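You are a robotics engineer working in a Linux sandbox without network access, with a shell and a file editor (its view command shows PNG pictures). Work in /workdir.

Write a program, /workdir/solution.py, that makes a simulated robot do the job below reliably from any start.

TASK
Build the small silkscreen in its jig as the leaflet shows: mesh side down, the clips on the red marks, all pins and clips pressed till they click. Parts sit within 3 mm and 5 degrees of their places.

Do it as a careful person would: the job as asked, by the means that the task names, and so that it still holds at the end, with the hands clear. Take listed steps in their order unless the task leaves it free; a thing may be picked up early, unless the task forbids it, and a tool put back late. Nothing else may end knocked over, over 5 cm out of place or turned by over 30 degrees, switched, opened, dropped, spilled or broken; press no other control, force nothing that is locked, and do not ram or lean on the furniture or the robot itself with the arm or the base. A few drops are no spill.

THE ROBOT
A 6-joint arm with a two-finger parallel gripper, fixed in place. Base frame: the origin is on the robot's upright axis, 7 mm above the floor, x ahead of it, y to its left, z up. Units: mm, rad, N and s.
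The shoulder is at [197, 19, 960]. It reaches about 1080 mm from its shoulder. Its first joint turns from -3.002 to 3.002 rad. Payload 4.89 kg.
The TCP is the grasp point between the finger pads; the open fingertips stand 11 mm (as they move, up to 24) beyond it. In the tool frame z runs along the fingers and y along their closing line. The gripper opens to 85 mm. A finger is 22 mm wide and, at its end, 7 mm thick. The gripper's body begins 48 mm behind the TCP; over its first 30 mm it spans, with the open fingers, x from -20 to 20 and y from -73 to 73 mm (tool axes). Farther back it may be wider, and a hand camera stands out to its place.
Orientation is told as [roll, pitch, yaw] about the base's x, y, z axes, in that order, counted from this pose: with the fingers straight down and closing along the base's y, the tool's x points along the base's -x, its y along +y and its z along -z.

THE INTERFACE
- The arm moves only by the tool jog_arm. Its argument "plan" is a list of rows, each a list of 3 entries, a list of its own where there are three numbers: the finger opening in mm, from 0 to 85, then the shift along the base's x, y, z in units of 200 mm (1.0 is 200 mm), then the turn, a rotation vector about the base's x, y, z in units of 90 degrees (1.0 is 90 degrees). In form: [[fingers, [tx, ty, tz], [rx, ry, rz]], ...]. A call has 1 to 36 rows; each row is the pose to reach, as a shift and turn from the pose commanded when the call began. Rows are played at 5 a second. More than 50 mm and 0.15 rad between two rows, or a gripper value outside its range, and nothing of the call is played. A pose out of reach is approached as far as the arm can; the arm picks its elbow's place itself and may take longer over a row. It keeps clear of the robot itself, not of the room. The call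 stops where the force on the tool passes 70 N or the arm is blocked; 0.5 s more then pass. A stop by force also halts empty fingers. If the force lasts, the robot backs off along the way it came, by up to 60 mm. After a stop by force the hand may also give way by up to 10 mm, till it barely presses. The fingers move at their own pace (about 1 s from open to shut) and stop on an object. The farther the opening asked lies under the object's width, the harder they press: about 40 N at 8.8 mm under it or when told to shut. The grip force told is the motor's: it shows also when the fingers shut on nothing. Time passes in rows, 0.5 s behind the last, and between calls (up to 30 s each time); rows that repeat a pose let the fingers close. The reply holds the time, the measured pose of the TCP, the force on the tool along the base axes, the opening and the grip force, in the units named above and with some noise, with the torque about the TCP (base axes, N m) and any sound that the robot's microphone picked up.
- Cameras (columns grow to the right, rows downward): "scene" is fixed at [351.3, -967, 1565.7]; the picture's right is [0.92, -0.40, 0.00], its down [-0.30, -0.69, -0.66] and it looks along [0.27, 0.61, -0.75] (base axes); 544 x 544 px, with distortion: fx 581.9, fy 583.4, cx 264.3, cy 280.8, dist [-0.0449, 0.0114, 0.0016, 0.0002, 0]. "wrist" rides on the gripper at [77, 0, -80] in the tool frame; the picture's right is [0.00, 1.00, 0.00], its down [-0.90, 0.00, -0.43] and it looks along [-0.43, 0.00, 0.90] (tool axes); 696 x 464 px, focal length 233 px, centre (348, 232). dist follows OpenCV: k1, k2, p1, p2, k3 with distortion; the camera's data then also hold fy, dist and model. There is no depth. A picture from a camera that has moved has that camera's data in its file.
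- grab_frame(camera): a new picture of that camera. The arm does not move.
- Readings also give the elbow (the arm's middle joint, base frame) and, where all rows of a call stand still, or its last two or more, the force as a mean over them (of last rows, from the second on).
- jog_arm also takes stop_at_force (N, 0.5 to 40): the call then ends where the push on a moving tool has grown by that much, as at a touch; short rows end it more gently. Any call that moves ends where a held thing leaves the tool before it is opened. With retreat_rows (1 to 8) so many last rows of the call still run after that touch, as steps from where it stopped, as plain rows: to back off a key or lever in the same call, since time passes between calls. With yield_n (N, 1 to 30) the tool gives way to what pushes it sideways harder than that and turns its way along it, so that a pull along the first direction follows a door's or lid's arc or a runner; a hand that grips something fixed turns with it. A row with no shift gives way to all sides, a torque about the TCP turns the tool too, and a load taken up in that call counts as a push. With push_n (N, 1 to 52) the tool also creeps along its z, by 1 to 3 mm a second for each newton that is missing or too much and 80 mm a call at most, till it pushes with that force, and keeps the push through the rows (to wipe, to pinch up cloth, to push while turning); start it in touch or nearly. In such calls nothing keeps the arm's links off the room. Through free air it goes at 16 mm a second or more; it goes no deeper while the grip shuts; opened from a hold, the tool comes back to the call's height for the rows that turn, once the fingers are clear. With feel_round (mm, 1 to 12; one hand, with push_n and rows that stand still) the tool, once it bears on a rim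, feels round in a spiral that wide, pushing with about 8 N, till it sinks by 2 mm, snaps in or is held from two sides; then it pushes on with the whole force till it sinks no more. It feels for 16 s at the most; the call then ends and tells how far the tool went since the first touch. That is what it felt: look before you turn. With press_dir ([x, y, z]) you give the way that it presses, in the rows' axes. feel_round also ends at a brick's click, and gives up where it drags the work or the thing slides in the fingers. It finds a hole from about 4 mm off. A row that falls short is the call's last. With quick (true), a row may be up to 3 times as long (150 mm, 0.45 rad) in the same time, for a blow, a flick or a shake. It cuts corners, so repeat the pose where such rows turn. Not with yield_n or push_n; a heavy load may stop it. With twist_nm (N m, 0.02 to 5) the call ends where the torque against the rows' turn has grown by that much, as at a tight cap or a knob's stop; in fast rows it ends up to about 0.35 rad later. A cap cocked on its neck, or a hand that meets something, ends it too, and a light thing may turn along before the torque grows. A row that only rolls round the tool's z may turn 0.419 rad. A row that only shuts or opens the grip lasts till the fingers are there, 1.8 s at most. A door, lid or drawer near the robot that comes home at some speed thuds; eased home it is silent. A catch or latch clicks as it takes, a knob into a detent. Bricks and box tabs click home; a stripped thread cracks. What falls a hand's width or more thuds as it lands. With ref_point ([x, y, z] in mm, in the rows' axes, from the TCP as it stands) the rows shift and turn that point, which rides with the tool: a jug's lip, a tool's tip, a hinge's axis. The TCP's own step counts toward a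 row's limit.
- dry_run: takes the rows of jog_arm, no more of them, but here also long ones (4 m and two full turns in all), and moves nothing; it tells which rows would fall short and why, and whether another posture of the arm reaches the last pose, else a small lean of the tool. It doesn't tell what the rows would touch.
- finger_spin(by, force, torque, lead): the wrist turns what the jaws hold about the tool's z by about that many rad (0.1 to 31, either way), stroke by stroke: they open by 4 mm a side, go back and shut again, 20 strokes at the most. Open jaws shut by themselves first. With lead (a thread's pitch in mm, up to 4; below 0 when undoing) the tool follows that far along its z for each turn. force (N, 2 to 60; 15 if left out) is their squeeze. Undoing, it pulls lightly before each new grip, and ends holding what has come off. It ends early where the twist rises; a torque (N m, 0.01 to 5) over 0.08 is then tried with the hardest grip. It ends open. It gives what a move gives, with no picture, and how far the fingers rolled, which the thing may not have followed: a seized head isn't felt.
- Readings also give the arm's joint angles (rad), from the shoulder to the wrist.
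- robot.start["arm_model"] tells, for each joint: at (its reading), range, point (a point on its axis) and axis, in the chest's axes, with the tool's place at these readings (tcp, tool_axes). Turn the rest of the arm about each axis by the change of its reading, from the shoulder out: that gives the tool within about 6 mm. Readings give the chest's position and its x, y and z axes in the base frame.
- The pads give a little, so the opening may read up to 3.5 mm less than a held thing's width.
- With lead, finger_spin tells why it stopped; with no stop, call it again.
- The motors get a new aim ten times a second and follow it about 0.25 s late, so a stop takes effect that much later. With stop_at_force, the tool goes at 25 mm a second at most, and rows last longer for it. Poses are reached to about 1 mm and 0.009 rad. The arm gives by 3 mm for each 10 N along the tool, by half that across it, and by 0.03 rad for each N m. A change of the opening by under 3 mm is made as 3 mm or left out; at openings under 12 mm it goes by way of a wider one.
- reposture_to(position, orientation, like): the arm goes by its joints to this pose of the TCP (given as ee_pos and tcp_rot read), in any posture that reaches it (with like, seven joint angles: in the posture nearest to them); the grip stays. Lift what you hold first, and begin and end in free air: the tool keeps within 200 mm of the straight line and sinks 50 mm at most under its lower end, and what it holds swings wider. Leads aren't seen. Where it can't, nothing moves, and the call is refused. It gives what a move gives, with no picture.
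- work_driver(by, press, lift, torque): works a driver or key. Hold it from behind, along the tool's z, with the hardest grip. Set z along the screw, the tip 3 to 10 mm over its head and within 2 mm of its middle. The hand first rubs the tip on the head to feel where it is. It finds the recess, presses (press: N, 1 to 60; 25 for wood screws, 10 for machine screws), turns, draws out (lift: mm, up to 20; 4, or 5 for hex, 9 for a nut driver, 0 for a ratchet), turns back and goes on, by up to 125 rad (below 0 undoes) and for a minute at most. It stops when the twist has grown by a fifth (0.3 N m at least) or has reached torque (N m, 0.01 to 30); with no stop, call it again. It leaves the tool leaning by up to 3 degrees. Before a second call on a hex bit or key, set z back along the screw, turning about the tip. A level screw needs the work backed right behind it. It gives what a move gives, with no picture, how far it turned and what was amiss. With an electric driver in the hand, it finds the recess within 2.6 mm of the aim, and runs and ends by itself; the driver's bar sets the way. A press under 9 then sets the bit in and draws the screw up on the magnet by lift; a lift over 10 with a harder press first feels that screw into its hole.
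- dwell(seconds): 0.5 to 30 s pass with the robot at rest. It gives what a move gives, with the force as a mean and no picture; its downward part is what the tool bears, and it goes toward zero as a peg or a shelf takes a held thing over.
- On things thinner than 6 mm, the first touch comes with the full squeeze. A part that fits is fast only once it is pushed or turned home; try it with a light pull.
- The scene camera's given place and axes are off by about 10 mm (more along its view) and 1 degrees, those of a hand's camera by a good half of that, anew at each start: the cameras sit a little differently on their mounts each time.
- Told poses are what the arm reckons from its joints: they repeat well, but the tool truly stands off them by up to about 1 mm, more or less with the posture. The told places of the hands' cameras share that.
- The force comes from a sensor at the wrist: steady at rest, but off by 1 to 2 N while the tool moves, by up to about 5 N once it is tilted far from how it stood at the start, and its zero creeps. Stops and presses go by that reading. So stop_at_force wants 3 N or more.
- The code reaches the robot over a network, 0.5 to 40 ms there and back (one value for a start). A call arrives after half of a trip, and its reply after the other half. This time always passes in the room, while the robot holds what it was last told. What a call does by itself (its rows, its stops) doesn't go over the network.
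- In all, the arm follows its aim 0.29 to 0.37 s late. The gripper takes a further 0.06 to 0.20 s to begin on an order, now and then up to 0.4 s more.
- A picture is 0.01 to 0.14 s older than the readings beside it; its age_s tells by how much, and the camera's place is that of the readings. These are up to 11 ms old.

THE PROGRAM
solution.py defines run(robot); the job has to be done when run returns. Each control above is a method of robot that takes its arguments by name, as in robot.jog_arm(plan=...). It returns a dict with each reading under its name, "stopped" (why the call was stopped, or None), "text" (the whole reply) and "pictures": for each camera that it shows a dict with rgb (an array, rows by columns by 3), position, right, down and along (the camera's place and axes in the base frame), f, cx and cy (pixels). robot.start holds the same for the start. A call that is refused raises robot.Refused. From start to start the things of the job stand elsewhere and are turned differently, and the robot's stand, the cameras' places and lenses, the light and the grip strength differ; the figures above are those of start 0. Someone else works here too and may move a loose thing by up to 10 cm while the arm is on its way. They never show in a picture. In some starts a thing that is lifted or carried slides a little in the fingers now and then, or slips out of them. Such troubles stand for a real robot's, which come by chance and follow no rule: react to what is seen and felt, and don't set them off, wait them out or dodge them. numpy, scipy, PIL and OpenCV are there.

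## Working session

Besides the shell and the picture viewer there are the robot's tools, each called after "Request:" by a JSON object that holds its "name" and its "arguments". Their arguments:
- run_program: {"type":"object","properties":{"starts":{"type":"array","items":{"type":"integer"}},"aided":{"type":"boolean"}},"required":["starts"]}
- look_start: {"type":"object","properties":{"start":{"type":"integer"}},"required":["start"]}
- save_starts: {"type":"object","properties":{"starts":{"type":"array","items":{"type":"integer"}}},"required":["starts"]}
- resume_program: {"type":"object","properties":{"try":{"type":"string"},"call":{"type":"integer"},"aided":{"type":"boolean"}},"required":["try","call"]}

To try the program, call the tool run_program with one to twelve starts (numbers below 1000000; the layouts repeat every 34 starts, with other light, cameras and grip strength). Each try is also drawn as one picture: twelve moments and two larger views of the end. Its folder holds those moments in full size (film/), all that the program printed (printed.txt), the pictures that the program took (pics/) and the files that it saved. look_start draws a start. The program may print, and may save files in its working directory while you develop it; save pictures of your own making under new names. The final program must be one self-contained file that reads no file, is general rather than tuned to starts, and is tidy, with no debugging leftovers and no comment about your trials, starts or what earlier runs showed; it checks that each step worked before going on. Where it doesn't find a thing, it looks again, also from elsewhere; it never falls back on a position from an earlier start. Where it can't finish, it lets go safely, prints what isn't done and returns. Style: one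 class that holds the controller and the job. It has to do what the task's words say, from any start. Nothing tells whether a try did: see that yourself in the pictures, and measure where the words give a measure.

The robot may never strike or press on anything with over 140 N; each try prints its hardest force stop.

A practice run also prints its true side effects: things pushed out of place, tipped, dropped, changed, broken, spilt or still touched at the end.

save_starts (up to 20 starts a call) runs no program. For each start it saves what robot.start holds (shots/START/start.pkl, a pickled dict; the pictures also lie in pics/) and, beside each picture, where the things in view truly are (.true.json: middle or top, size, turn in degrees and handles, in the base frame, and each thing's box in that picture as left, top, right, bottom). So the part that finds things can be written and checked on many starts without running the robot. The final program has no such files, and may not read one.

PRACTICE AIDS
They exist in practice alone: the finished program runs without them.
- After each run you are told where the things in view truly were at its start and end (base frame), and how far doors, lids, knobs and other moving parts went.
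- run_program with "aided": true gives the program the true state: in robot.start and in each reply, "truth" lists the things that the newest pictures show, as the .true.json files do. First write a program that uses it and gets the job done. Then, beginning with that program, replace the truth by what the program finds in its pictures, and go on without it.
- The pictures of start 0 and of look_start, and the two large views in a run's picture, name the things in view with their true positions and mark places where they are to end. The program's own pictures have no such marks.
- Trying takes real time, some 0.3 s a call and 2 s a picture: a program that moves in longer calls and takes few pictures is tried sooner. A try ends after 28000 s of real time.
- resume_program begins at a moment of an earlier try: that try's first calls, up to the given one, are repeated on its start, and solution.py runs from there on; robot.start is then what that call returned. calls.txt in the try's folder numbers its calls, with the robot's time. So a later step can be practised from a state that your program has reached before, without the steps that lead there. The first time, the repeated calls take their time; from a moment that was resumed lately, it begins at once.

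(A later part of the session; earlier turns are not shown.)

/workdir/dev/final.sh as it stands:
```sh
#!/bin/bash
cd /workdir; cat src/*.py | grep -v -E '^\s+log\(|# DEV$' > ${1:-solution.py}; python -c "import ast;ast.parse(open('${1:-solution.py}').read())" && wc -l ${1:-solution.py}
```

Request:
{"name": "run_program", "arguments": {"starts": [188,189,190,191,192,193,194,195,196,197,198,199]}}

```text
start 188: the program ran to its end; ended at 798 s after 435 calls; force stops 0; side effects: none; picture: runs/050_start188/film.png
truly, at the start (base frame, mm): long frame bar middle [674.0, -391.0, 749.0], turned -5.0 degrees; short frame bar middle [477.0, -271.0, 749.0], turned -79.0 degrees; long frame bar middle [797.0, -269.0, 749.0], turned 25.0 degrees; short frame bar middle [543.0, -338.0, 749.0], turned -92.0 degrees; yellow mesh panel middle [641.0, -797.0, 749.0], turned 64.0 degrees; corner pin middle [627.0, -288.0, 746.0], turned -55.0 degrees; corner pin middle [504.0, -711.0, 747.0], turned 176.0 degrees; corner pin middle [770.0, -617.0, 750.0], turned -16.0 degrees; corner pin middle [460.0, -410.0, 746.0], turned -55.0 degrees; red frame clip middle [550.0, -572.0, 747.0], turned -170.0 degrees; red frame clip middle [475.0, -827.0, 747.0], turned -91.0 degrees; red frame clip middle [547.0, -652.0, 747.0], turned 96.0 degrees; red frame clip middle [447.0, -720.0, 747.0], turned 38.0 degrees; brass thumb nut middle [589.0, -14.0, 747.0], turned -94.0 degrees; brass thumb nut middle [592.0, 42.0, 747.0], turned -94.0 degrees; green pilot lens middle [663.0, 12.0, 765.0], turned -94.0 degrees
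truly, at the end (base frame, mm): long frame bar middle [739.0, -557.0, 758.0], turned -94.0 degrees; short frame bar middle [676.0, -459.0, 758.0], turned -4.0 degrees; long frame bar middle [602.0, -548.0, 758.0], turned -93.0 degrees; short frame bar middle [665.0, -647.0, 758.0], turned -4.0 degrees; yellow mesh panel middle [670.0, -553.0, 758.0], turned 87.0 degrees; corner pin middle [596.0, -642.0, 765.0], turned -123.0 degrees; corner pin middle [745.0, -463.0, 765.0], turned 65.0 degrees; corner pin middle [607.0, -455.0, 765.0], turned 85.0 degrees; corner pin middle [734.0, -651.0, 765.0], turned 178.0 degrees; red frame clip middle [733.0, -597.0, 764.0], turned -94.0 degrees; red frame clip middle [738.0, -517.0, 764.0], turned 87.0 degrees; red frame clip middle [607.0, -509.0, 764.0], turned -94.0 degrees; red frame clip middle [602.0, -589.0, 764.0], turned 86.0 degrees; silkscreen leaflet middle [915.0, -592.0, 872.0], turned -92.0 degrees; worn rubber middle [657.0, -943.0, 744.0], turned -4.0 degrees
The silkscreen is built.

start 189: the program ran to its end; ended at 975 s after 503 calls; force stops 0; side effects: none; picture: runs/050_start189/film.png
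truly, at the start (base frame, mm): long frame bar middle [623.0, -475.0, 741.0], turned -5.0 degrees; short frame bar middle [424.0, -402.0, 741.0], turned -86.0 degrees; long frame bar middle [628.0, -410.0, 741.0], turned -1.0 degrees; short frame bar middle [472.0, -413.0, 741.0], turned -93.0 degrees; yellow mesh panel middle [593.0, -862.0, 741.0], turned -71.0 degrees; corner pin middle [473.0, -850.0, 738.0], turned 20.0 degrees; corner pin middle [395.0, -861.0, 739.0], turned -122.0 degrees; corner pin middle [636.0, -322.0, 738.0], turned 90.0 degrees; corner pin middle [400.0, -580.0, 738.0], turned 32.0 degrees; red frame clip middle [479.0, -769.0, 738.0], turned -180.0 degrees; red frame clip middle [489.0, -700.0, 738.0], turned 13.0 degrees; red frame clip middle [409.0, -922.0, 738.0], turned 65.0 degrees; red frame clip middle [398.0, -771.0, 738.0], turned -174.0 degrees
truly, at the end (base frame, mm): long frame bar middle [548.0, -626.0, 750.0], turned -91.0 degrees; short frame bar middle [615.0, -721.0, 750.0], turned -1.0 degrees; long frame bar middle [686.0, -628.0, 750.0], turned -91.0 degrees; short frame bar middle [619.0, -533.0, 750.0], turned 179.0 degrees; yellow mesh panel middle [617.0, -628.0, 750.0], turned -91.0 degrees; corner pin middle [546.0, -720.0, 756.0], turned -147.0 degrees; corner pin middle [688.0, -534.0, 756.0], turned 36.0 degrees; corner pin middle [684.0, -722.0, 756.0], turned 82.0 degrees; corner pin middle [550.0, -532.0, 756.0], turned 128.0 degrees; red frame clip middle [684.0, -589.0, 756.0], turned -91.0 degrees; red frame clip middle [551.0, -667.0, 756.0], turned 88.0 degrees; red frame clip middle [682.0, -669.0, 756.0], turned 89.0 degrees; red frame clip middle [553.0, -587.0, 756.0], turned -91.0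 degrees; silkscreen leaflet middle [882.0, -661.0, 863.0], turned -103.0 degrees
The silkscreen is built.

start 190: the program ran to its end; ended at 777 s after 429 calls; force stops 0; side effects: none; picture: runs/050_start190/film.png
truly, at the start (base frame, mm): long frame bar middle [391.0, -418.0, 745.0], turned -81.0 degrees; short frame bar middle [574.0, -262.0, 745.0], turned 128.0 degrees; long frame bar middle [498.0, -482.0, 745.0], turned -84.0 degrees; short frame bar middle [439.0, -279.0, 745.0], turned 95.0 degrees; yellow mesh panel middle [640.0, -732.0, 745.0], turned 3.0 degrees; corner pin middle [551.0, -667.0, 743.0], turned -43.0 degrees; corner pin middle [660.0, -648.0, 746.0], turned -134.0 degrees; corner pin middle [472.0, -698.0, 742.0], turned 132.0 degrees; corner pin middle [518.0, -779.0, 742.0], turned -116.0 degrees; red frame clip middle [430.0, -772.0, 742.0], turned 38.0 degrees; red frame clip middle [410.0, -683.0, 742.0], turned 96.0 degrees; red frame clip middle [572.0, -825.0, 742.0], turned 95.0 degrees; red frame clip middle [396.0, -595.0, 742.0], turned -115.0 degrees; brass thumb nut middle [474.0, 5.0, 742.0], turned -87.0 degrees
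truly, at the end (base frame, mm): long frame bar middle [546.0, -524.0, 754.0], turned -87.0 degrees; short frame bar middle [610.0, -427.0, 754.0], turned -177.0 degrees; long frame bar middle [684.0, -518.0, 754.0], turned -87.0 degrees; short frame bar middle [620.0, -615.0, 754.0], turned -177.0 degrees; yellow mesh panel middle [615.0, -520.0, 754.0], turned -87.0 degrees; corner pin middle [679.0, -424.0, 760.0], turned -171.0 degrees; corner pin middle [689.0, -611.0, 760.0], turned 172.0 degrees; corner pin middle [541.0, -430.0, 760.0], turned 175.0 degrees; corner pin middle [551.0, -618.0, 760.0], turned -133.0 degrees; red frame clip middle [551.0, -563.0, 760.0], turned 93.0 degrees; red frame clip middle [682.0, -557.0, 760.0], turned 93.0 degrees; red frame clip middle [678.0, -477.0, 760.0], turned 93.0 degrees; red frame clip middle [547.0, -483.0, 760.0], turned 93.0 degrees; silkscreen leaflet middle [844.0, -456.0, 868.0], turned -90.0 degrees
The silkscreen is built.

start 191: the program ran to its end; ended at 722 s after 418 calls; force stops 0; side effects: none; picture: runs/050_start191/film.png
truly, at the start (base frame, mm): long frame bar middle [671.0, -339.0, 755.0], turned 1.0 degrees; short frame bar middle [454.0, -292.0, 755.0], turned -96.0 degrees; long frame bar middle [676.0, -251.0, 755.0], turned 12.0 degrees; short frame bar middle [541.0, -264.0, 755.0], turned -94.0 degrees; yellow mesh panel middle [667.0, -726.0, 755.0], turned -5.0 degrees; corner pin middle [491.0, -647.0, 752.0], turned 106.0 degrees; corner pin middle [549.0, -440.0, 753.0], turned -179.0 degrees; corner pin middle [427.0, -748.0, 752.0], turned 72.0 degrees; corner pin middle [444.0, -417.0, 752.0], turned -81.0 degrees; red frame clip middle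 [425.0, -499.0, 752.0], turned -135.0 degrees; red frame clip middle [590.0, -823.0, 752.0], turned 69.0 degrees; red frame clip middle [536.0, -696.0, 752.0], turned 176.0 degrees; red frame clip middle [536.0, -621.0, 752.0], turned 180.0 degrees; brass thumb nut middle [593.0, 30.0, 752.0], turned -96.0 degrees; green pilot lens middle [668.0, 54.0, 770.0], turned -96.0 degrees; brass thumb nut middle [599.0, 86.0, 752.0], turned -96.0 degrees
truly, at the end (base frame, mm): long frame bar middle [725.0, -517.0, 764.0], turned -95.0 degrees; short frame bar middle [665.0, -417.0, 764.0], turned -6.0 degrees; long frame bar middle [587.0, -504.0, 764.0], turned -96.0 degrees; short frame bar middle [647.0, -604.0, 764.0], turned -5.0 degrees; yellow mesh panel middle [656.0, -510.0, 764.0], turned -96.0 degrees; corner pin middle [734.0, -424.0, 770.0], turned 140.0 degrees; corner pin middle [597.0, -410.0, 770.0], turned -150.0 degrees; corner pin middle [578.0, -598.0, 770.0], turned -133.0 degrees; corner pin middle [716.0, -611.0, 770.0], turned 80.0 degrees; red frame clip middle [586.0, -543.0, 769.0], turned -96.0 degrees; red frame clip middle [725.0, -476.0, 769.0], turned 85.0 degrees; red frame clip middle [717.0, -556.0, 769.0], turned -96.0 degrees; red frame clip middle [594.0, -463.0, 769.0], turned 84.0 degrees; silkscreen leaflet middle [921.0, -568.0, 877.0], turned -87.0 degrees; worn rubber middle [629.0, -901.0, 749.0], turned -6.0 degrees
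The silkscreen is built.

start 192: the program ran to its end; ended at 738 s after 415 calls; force stops 0; side effects: none; picture: runs/050_start192/film.png
truly, at the start (base frame, mm): long frame bar middle [741.0, -471.0, 744.0], turned -53.0 degrees; short frame bar middle [586.0, -227.0, 744.0], turned -128.0 degrees; long frame bar middle [771.0, -266.0, 744.0], turned -145.0 degrees; short frame bar middle [630.0, -278.0, 744.0], turned -150.0 degrees; yellow mesh panel middle [454.0, -666.0, 744.0], turned -44.0 degrees; corner pin middle [498.0, -303.0, 741.0], turned 75.0 degrees; corner pin middle [354.0, -470.0, 742.0], turned 123.0 degrees; corner pin middle [305.0, -696.0, 741.0], turned -78.0 degrees; corner pin middle [570.0, -395.0, 742.0], turned 94.0 degrees; red frame clip middle [366.0, -555.0, 742.0], turned -134.0 degrees; red frame clip middle [432.0, -400.0, 742.0], turned -138.0 degrees; red frame clip middle [263.0, -625.0, 742.0], turned 51.0 degrees; red frame clip middle [411.0, -807.0, 742.0], turned 45.0 degrees; new rubber middle [160.0, -752.0, 739.0], turned -134.0 degrees; worn rubber middle [329.0, -831.0, 739.0], turned -44.0 degrees
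truly, at the end (base frame, mm): long frame bar middle [541.0, -492.0, 753.0], turned -134.0 degrees; short frame bar middle [526.0, -608.0, 753.0], turned 136.0 degrees; long frame bar middle [640.0, -588.0, 753.0], turned 46.0 degrees; short frame bar middle [656.0, -472.0, 753.0], turned 136.0 degrees; yellow mesh panel middle [590.0, -540.0, 753.0], turned -134.0 degrees; corner pin middle [705.0, -520.0, 760.0], turned 49.0 degrees; corner pin middle [476.0, -560.0, 760.0], turned 170.0 degrees; corner pin middle [576.0, -656.0, 760.0], turned 77.0 degrees; corner pin middle [605.0, -424.0, 760.0], turned 154.0 degrees; red frame clip middle [515.0, -523.0, 759.0], turned 46.0 degrees; red frame clip middle [665.0, -556.0, 759.0], turned -134.0 degrees; red frame clip middle [570.0, -465.0, 759.0], turned 46.0 degrees; red frame clip middle [610.0, -614.0, 759.0], turned -134.0 degrees; silkscreen leaflet middle [697.0, -805.0, 867.0], turned -146.0 degrees
The silkscreen is built.

start 193: the program ran to its end; ended at 860 s after 491 calls; force stops 0; side effects: none; picture: runs/050_start193/film.png
truly, at the start (base frame, mm): long frame bar middle [291.0, 571.0, 747.0], turned 90.0 degrees; short frame bar middle [224.0, 385.0, 747.0], turned 4.0 degrees; long frame bar middle [242.0, 533.0, 747.0], turned 85.0 degrees; short frame bar middle [185.0, 566.0, 747.0], turned 91.0 degrees; yellow mesh panel middle [650.0, 605.0, 747.0], turned 87.0 degrees; corner pin middle [322.0, 523.0, 744.0], turned 156.0 degrees; corner pin middle [448.0, 368.0, 745.0], turned 143.0 degrees; corner pin middle [368.0, 674.0, 744.0], turned -35.0 degrees; corner pin middle [346.0, 411.0, 744.0], turned -111.0 degrees; red frame clip middle [713.0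, 464.0, 745.0], turned 136.0 degrees; red frame clip middle [746.0, 534.0, 745.0], turned -156.0 degrees; red frame clip middle [598.0, 481.0, 745.0], turned 27.0 degrees; red frame clip middle [673.0, 354.0, 745.0], turned -45.0 degrees
truly, at the end (base frame, mm): long frame bar middle [456.0, 496.0, 756.0], turned 0.0 degrees; short frame bar middle [362.0, 565.0, 756.0], turned 90.0 degrees; long frame bar middle [455.0, 634.0, 756.0], turned 0.0 degrees; short frame bar middle [550.0, 566.0, 756.0], turned 90.0 degrees; yellow mesh panel middle [455.0, 565.0, 756.0], turned 0.0 degrees; corner pin middle [362.0, 496.0, 763.0], turned -108.0 degrees; corner pin middle [361.0, 634.0, 763.0], turned 145.0 degrees; corner pin middle [550.0, 497.0, 763.0], turned -54.0 degrees; corner pin middle [549.0, 635.0, 763.0], turned -90.0 degrees; red frame clip middle [496.0, 499.0, 762.0], turned -180.0 degrees; red frame clip middle [495.0, 630.0, 762.0], turned -180.0 degrees; red frame clip middle [415.0, 630.0, 762.0], turned 0.0 degrees; red frame clip middle [416.0, 499.0, 762.0], turned 0.0 degrees; silkscreen leaflet middle [417.0, 849.0, 870.0], turned -3.0 degrees; framed glass middle [0.0, 657.0, 743.0], turned 90.0 degrees
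The silkscreen is built.

start 194: the program ran to its end; ended at 643 s after 378 calls; force stops 1, the hardest at 70 N; side effects: none; picture: runs/050_start194/film.png
truly, at the start (base frame, mm): long frame bar middle [220.0, 593.0, 758.0], turned 103.0 degrees; short frame bar middle [115.0, 345.0, 758.0], turned 35.0 degrees; long frame bar middle [157.0, 595.0, 758.0], turned -81.0 degrees; short frame bar middle [174.0, 441.0, 758.0], turned 1.0 degrees; yellow mesh panel middle [598.0, 636.0, 758.0], turned 91.0 degrees; corner pin middle [610.0, 513.0, 755.0], turned 29.0 degrees; corner pin middle [486.0, 382.0, 756.0], turned -50.0 degrees; corner pin middle [564.0, 432.0, 755.0], turned 0.0 degrees; corner pin middle [625.0, 409.0, 755.0], turned 146.0 degrees; red frame clip middle [670.0, 500.0, 756.0], turned 52.0 degrees; red frame clip middle [524.0, 493.0, 756.0], turned 96.0 degrees; red frame clip middle [406.0, 390.0, 756.0], turned 54.0 degrees; red frame clip middle [685.0, 409.0, 756.0], turned 178.0 degrees
truly, at the end (base frame, mm): long frame bar middle [382.0, 670.0, 767.0], turned 6.0 degrees; short frame bar middle [482.0, 610.0, 767.0], turned -84.0 degrees; long frame bar middle [396.0, 532.0, 767.0], turned -174.0 degrees; short frame bar middle [295.0, 591.0, 767.0], turned -84.0 degrees; yellow mesh panel middle [388.0, 600.0, 767.0], turned 6.0 degrees; corner pin middle [489.0, 541.0, 774.0], turned -99.0 degrees; corner pin middle [288.0, 660.0, 774.0], turned 151.0 degrees; corner pin middle [302.0, 523.0, 774.0], turned -132.0 degrees; corner pin middle [475.0, 679.0, 774.0], turned -173.0 degrees; red frame clip middle [435.0, 539.0, 773.0], turned 6.0 degrees; red frame clip middle [355.0, 531.0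, 773.0], turned -174.0 degrees; red frame clip middle [342.0, 662.0, 773.0], turned 6.0 degrees; red frame clip middle [422.0, 669.0, 773.0], turned 6.0 degrees; silkscreen leaflet middle [479.0, 876.0, 881.0], turned -8.0 degrees; worn rubber middle [777.0, 650.0, 753.0], turned 96.0 degrees
The silkscreen is built.

start 195: the program ran to its end; ended at 709 s after 400 calls; force stops 1, the hardest at 70 N; side effects: none; picture: runs/050_start195/film.png
truly, at the start (base frame, mm): long frame bar middle [643.0, -246.0, 747.0], turned -4.0 degrees; short frame bar middle [432.0, -199.0, 747.0], turned -100.0 degrees; long frame bar middle [646.0, -188.0, 747.0], turned 3.0 degrees; short frame bar middle [495.0, -176.0, 747.0], turned -90.0 degrees; yellow mesh panel middle [633.0, -594.0, 747.0], turned 180.0 degrees; corner pin middle [662.0, -128.0, 744.0], turned -3.0 degrees; corner pin middle [495.0, -544.0, 745.0], turned 169.0 degrees; corner pin middle [508.0, -370.0, 744.0], turned 86.0 degrees; corner pin middle [430.0, -365.0, 744.0], turned 16.0 degrees; red frame clip middle [472.0, -727.0, 744.0], turned 87.0 degrees; red frame clip middle [440.0, -570.0, 744.0], turned -153.0 degrees; red frame clip middle [446.0, -517.0, 744.0], turned 93.0 degrees; red frame clip middle [545.0, -705.0, 744.0], turned 110.0 degrees; green pilot lens middle [580.0, 155.0, 762.0], turned -87.0 degrees; brass thumb nut middle [509.0, 121.0, 744.0], turned -87.0 degrees; red fuse carrier middle [578.0, 195.0, 758.0], turned -87.0 degrees
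truly, at the end (base frame, mm): long frame bar middle [717.0, -402.0, 756.0], turned -87.0 degrees; short frame bar middle [644.0, -312.0, 756.0], turned -177.0 degrees; long frame bar middle [579.0, -409.0, 756.0], turned -87.0 degrees; short frame bar middle [652.0, -499.0, 756.0], turned -177.0 degrees; yellow mesh panel middle [648.0, -405.0, 756.0], turned 93.0 degrees; corner pin middle [583.0, -503.0, 762.0], turned -115.0 degrees; corner pin middle [713.0, -308.0, 762.0], turned 39.0 degrees; corner pin middle [721.0, -496.0, 762.0], turned 76.0 degrees; corner pin middle [575.0, -315.0, 762.0], turned 138.0 degrees; red frame clip middle [711.0, -362.0, 761.0], turned 93.0 degrees; red frame clip middle [580.0, -368.0, 761.0], turned 93.0 degrees; red frame clip middle [584.0, -448.0, 761.0], turned 92.0 degrees; red frame clip middle [715.0, -442.0, 761.0], turned 93.0 degrees; silkscreen leaflet middle [901.0, -491.0, 869.0], turned -88.0 degrees
The silkscreen is built.

start 196: the program ran to its end; ended at 693 s after 399 calls; force stops 0; side effects: none; picture: runs/050_start196/film.png
truly, at the start (base frame, mm): long frame bar middle [753.0, -300.0, 745.0], turned 8.0 degrees; short frame bar middle [520.0, -136.0, 745.0], turned 116.0 degrees; long frame bar middle [756.0, -244.0, 745.0], turned 4.0 degrees; short frame bar middle [600.0, -223.0, 745.0], turned -81.0 degrees; yellow mesh panel middle [811.0, -663.0, 746.0], turned 1.0 degrees; corner pin middle [549.0, -403.0, 742.0], turned 146.0 degrees; corner pin middle [867.0, -159.0, 743.0], turned 110.0 degrees; corner pin middle [550.0, -362.0, 742.0], turned 79.0 degrees; corner pin middle [623.0, -336.0, 742.0], turned -100.0 degrees; red frame clip middle [595.0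, -757.0, 743.0], turned 74.0 degrees; red frame clip middle [635.0, -631.0, 743.0], turned 105.0 degrees; red frame clip middle [559.0, -542.0, 743.0], turned 1.0 degrees; red frame clip middle [600.0, -686.0, 743.0], turned -131.0 degrees
truly, at the end (base frame, mm): long frame bar middle [838.0, -439.0, 755.0], turned 94.0 degrees; short frame bar middle [776.0, -537.0, 754.0], turned 4.0 degrees; long frame bar middle [701.0, -449.0, 755.0], turned -86.0 degrees; short frame bar middle [763.0, -350.0, 754.0], turned 4.0 degrees; yellow mesh panel middle [770.0, -444.0, 755.0], turned -86.0 degrees; corner pin middle [832.0, -345.0, 761.0], turned 67.0 degrees; corner pin middle [694.0, -355.0, 761.0], turned 129.0 degrees; corner pin middle [707.0, -542.0, 761.0], turned -133.0 degrees; corner pin middle [845.0, -532.0, 761.0], turned -176.0 degrees; red frame clip middle [702.0, -409.0, 760.0], turned 94.0 degrees; red frame clip middle [838.0, -480.0, 760.0], turned 94.0 degrees; red frame clip middle [707.0, -489.0, 760.0], turned 94.0 degrees; red frame clip middle [833.0, -400.0, 760.0], turned -86.0 degrees; silkscreen leaflet middle [1036.0, -424.0, 868.0], turned -75.0 degrees
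The silkscreen is built.

start 197: the program ran to its end; ended at 857 s after 478 calls; force stops 0; side effects: none; picture: runs/050_start197/film.png
truly, at the start (base frame, mm): long frame bar middle [697.0, -241.0, 751.0], turned -1.0 degrees; short frame bar middle [468.0, -195.0, 751.0], turned -84.0 degrees; long frame bar middle [685.0, -198.0, 751.0], turned 3.0 degrees; short frame bar middle [552.0, -104.0, 751.0], turned 130.0 degrees; yellow mesh panel middle [714.0, -660.0, 751.0], turned 0.0 degrees; corner pin middle [530.0, -619.0, 747.0], turned 142.0 degrees; corner pin middle [707.0, -288.0, 752.0], turned 81.0 degrees; corner pin middle [801.0, -593.0, 749.0], turned -84.0 degrees; corner pin middle [476.0, -665.0, 747.0], turned -154.0 degrees; red frame clip middle [488.0, -562.0, 748.0], turned 28.0 degrees; red frame clip middle [474.0, -455.0, 748.0], turned 175.0 degrees; red frame clip middle [554.0, -708.0, 748.0], turned -175.0 degrees; red frame clip middle [451.0, -321.0, 748.0], turned 80.0 degrees; brass thumb nut middle [549.0, 111.0, 748.0], turned -87.0 degrees; green pilot lens middle [620.0, 145.0, 766.0], turned -87.0 degrees; brass thumb nut middle [547.0, 167.0, 748.0], turned -87.0 degrees
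truly, at the end (base frame, mm): long frame bar middle [619.0, -418.0, 760.0], turned -87.0 degrees; short frame bar middle [684.0, -321.0, 760.0], turned -178.0 degrees; long frame bar middle [757.0, -412.0, 760.0], turned -87.0 degrees; short frame bar middle [693.0, -509.0, 760.0], turned -177.0 degrees; yellow mesh panel middle [688.0, -415.0, 760.0], turned -87.0 degrees; corner pin middle [623.0, -512.0, 766.0], turned 158.0 degrees; corner pin middle [753.0, -318.0, 766.0], turned 38.0 degrees; corner pin middle [761.0, -506.0, 766.0], turned 116.0 degrees; corner pin middle [615.0, -324.0, 766.0], turned 136.0 degrees; red frame clip middle [621.0, -378.0, 765.0], turned 93.0 degrees; red frame clip middle [756.0, -451.0, 765.0], turned 92.0 degrees; red frame clip middle [752.0, -372.0, 765.0], turned -88.0 degrees; red frame clip middle [625.0, -458.0, 765.0], turned 93.0 degrees; silkscreen leaflet middle [968.0, -398.0, 873.0], turned -96.0 degrees
The silkscreen is built.

start 198: the program ran to its end; ended at 944 s after 558 calls; force stops 0; side effects: none; picture: runs/050_start198/film.png
truly, at the start (base frame, mm): long frame bar middle [625.0, -402.0, 745.0], turned -5.0 degrees; short frame bar middle [443.0, -330.0, 745.0], turned 87.0 degrees; long frame bar middle [646.0, -273.0, 745.0], turned -162.0 degrees; short frame bar middle [491.0, -326.0, 745.0], turned -89.0 degrees; yellow mesh panel middle [667.0, -756.0, 745.0], turned 8.0 degrees; corner pin middle [515.0, -635.0, 742.0], turned 24.0 degrees; corner pin middle [514.0, -459.0, 743.0], turned 133.0 degrees; corner pin middle [497.0, -686.0, 742.0], turned -32.0 degrees; corner pin middle [499.0, -747.0, 742.0], turned 135.0 degrees; red frame clip middle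 [419.0, -677.0, 743.0], turned 102.0 degrees; red frame clip middle [408.0, -495.0, 743.0], turned 96.0 degrees; red frame clip middle [621.0, -880.0, 743.0], turned -100.0 degrees; red frame clip middle [421.0, -771.0, 743.0], turned -7.0 degrees
truly, at the end (base frame, mm): long frame bar middle [699.0, -557.0, 754.0], turned -91.0 degrees; short frame bar middle [632.0, -462.0, 754.0], turned -1.0 degrees; long frame bar middle [561.0, -555.0, 754.0], turned 89.0 degrees; short frame bar middle [629.0, -650.0, 754.0], turned -1.0 degrees; yellow mesh panel middle [631.0, -555.0, 754.0], turned -91.0 degrees; corner pin middle [560.0, -649.0, 761.0], turned -139.0 degrees; corner pin middle [698.0, -651.0, 761.0], turned 140.0 degrees; corner pin middle [563.0, -461.0, 761.0], turned 138.0 degrees; corner pin middle [701.0, -463.0, 761.0], turned -49.0 degrees; red frame clip middle [566.0, -514.0, 760.0], turned 89.0 degrees; red frame clip middle [565.0, -594.0, 760.0], turned 89.0 degrees; red frame clip middle [697.0, -516.0, 760.0], turned -91.0 degrees; red frame clip middle [696.0, -596.0, 760.0], turned -91.0 degrees; silkscreen leaflet middle [902.0, -503.0, 868.0], turned -83.0 degrees
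The silkscreen is built.

start 199: the program ran to its end; ended at 1024 s after 588 calls; force stops 0; side effects: none; picture: runs/050_start199/film.png
truly, at the start (base frame, mm): long frame bar middle [725.0, -342.0, 751.0], turned -4.0 degrees; short frame bar middle [546.0, -293.0, 751.0], turned -88.0 degrees; long frame bar middle [744.0, -291.0, 751.0], turned 0.0 degrees; short frame bar middle [590.0, -272.0, 751.0], turned -89.0 degrees; yellow mesh panel middle [803.0, -717.0, 751.0], turned -91.0 degrees; corner pin middle [771.0, -199.0, 748.0], turned -154.0 degrees; corner pin middle [519.0, -561.0, 749.0], turned 107.0 degrees; corner pin middle [528.0, -467.0, 748.0], turned 27.0 degrees; corner pin middle [709.0, -745.0, 748.0], turned 17.0 degrees; red frame clip middle [545.0, -655.0, 748.0], turned -141.0 degrees; red frame clip middle [692.0, -676.0, 748.0], turned -150.0 degrees; red frame clip middle [629.0, -656.0, 748.0], turned 177.0 degrees; red frame clip middle [606.0, -593.0, 748.0], turned -111.0 degrees
truly, at the end (base frame, mm): long frame bar middle [667.0, -496.0, 760.0], turned -89.0 degrees; short frame bar middle [737.0, -589.0, 760.0], turned -179.0 degrees; long frame bar middle [805.0, -493.0, 760.0], turned -89.0 degrees; short frame bar middle [735.0, -400.0, 760.0], turned -179.0 degrees; yellow mesh panel middle [736.0, -495.0, 760.0], turned -89.0 degrees; corner pin middle [804.0, -399.0, 766.0], turned -159.0 degrees; corner pin middle [669.0, -590.0, 766.0], turned -125.0 degrees; corner pin middle [807.0, -587.0, 766.0], turned -92.0 degrees; red frame clip middle [802.0, -534.0, 765.0], turned -89.0 degrees; red frame clip middle [801.0, -454.0, 765.0], turned 91.0 degrees; red frame clip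 middle [669.0, -456.0, 765.0], turned -89.0 degrees; red frame clip middle [670.0, -536.0, 765.0], turned 90.0 degrees; silkscreen leaflet middle [977.0, -407.0, 873.0], turned -87.0 degrees; worn rubber middle [753.0, -885.0, 745.0], turned 1.0 degrees
The silkscreen is built.
```

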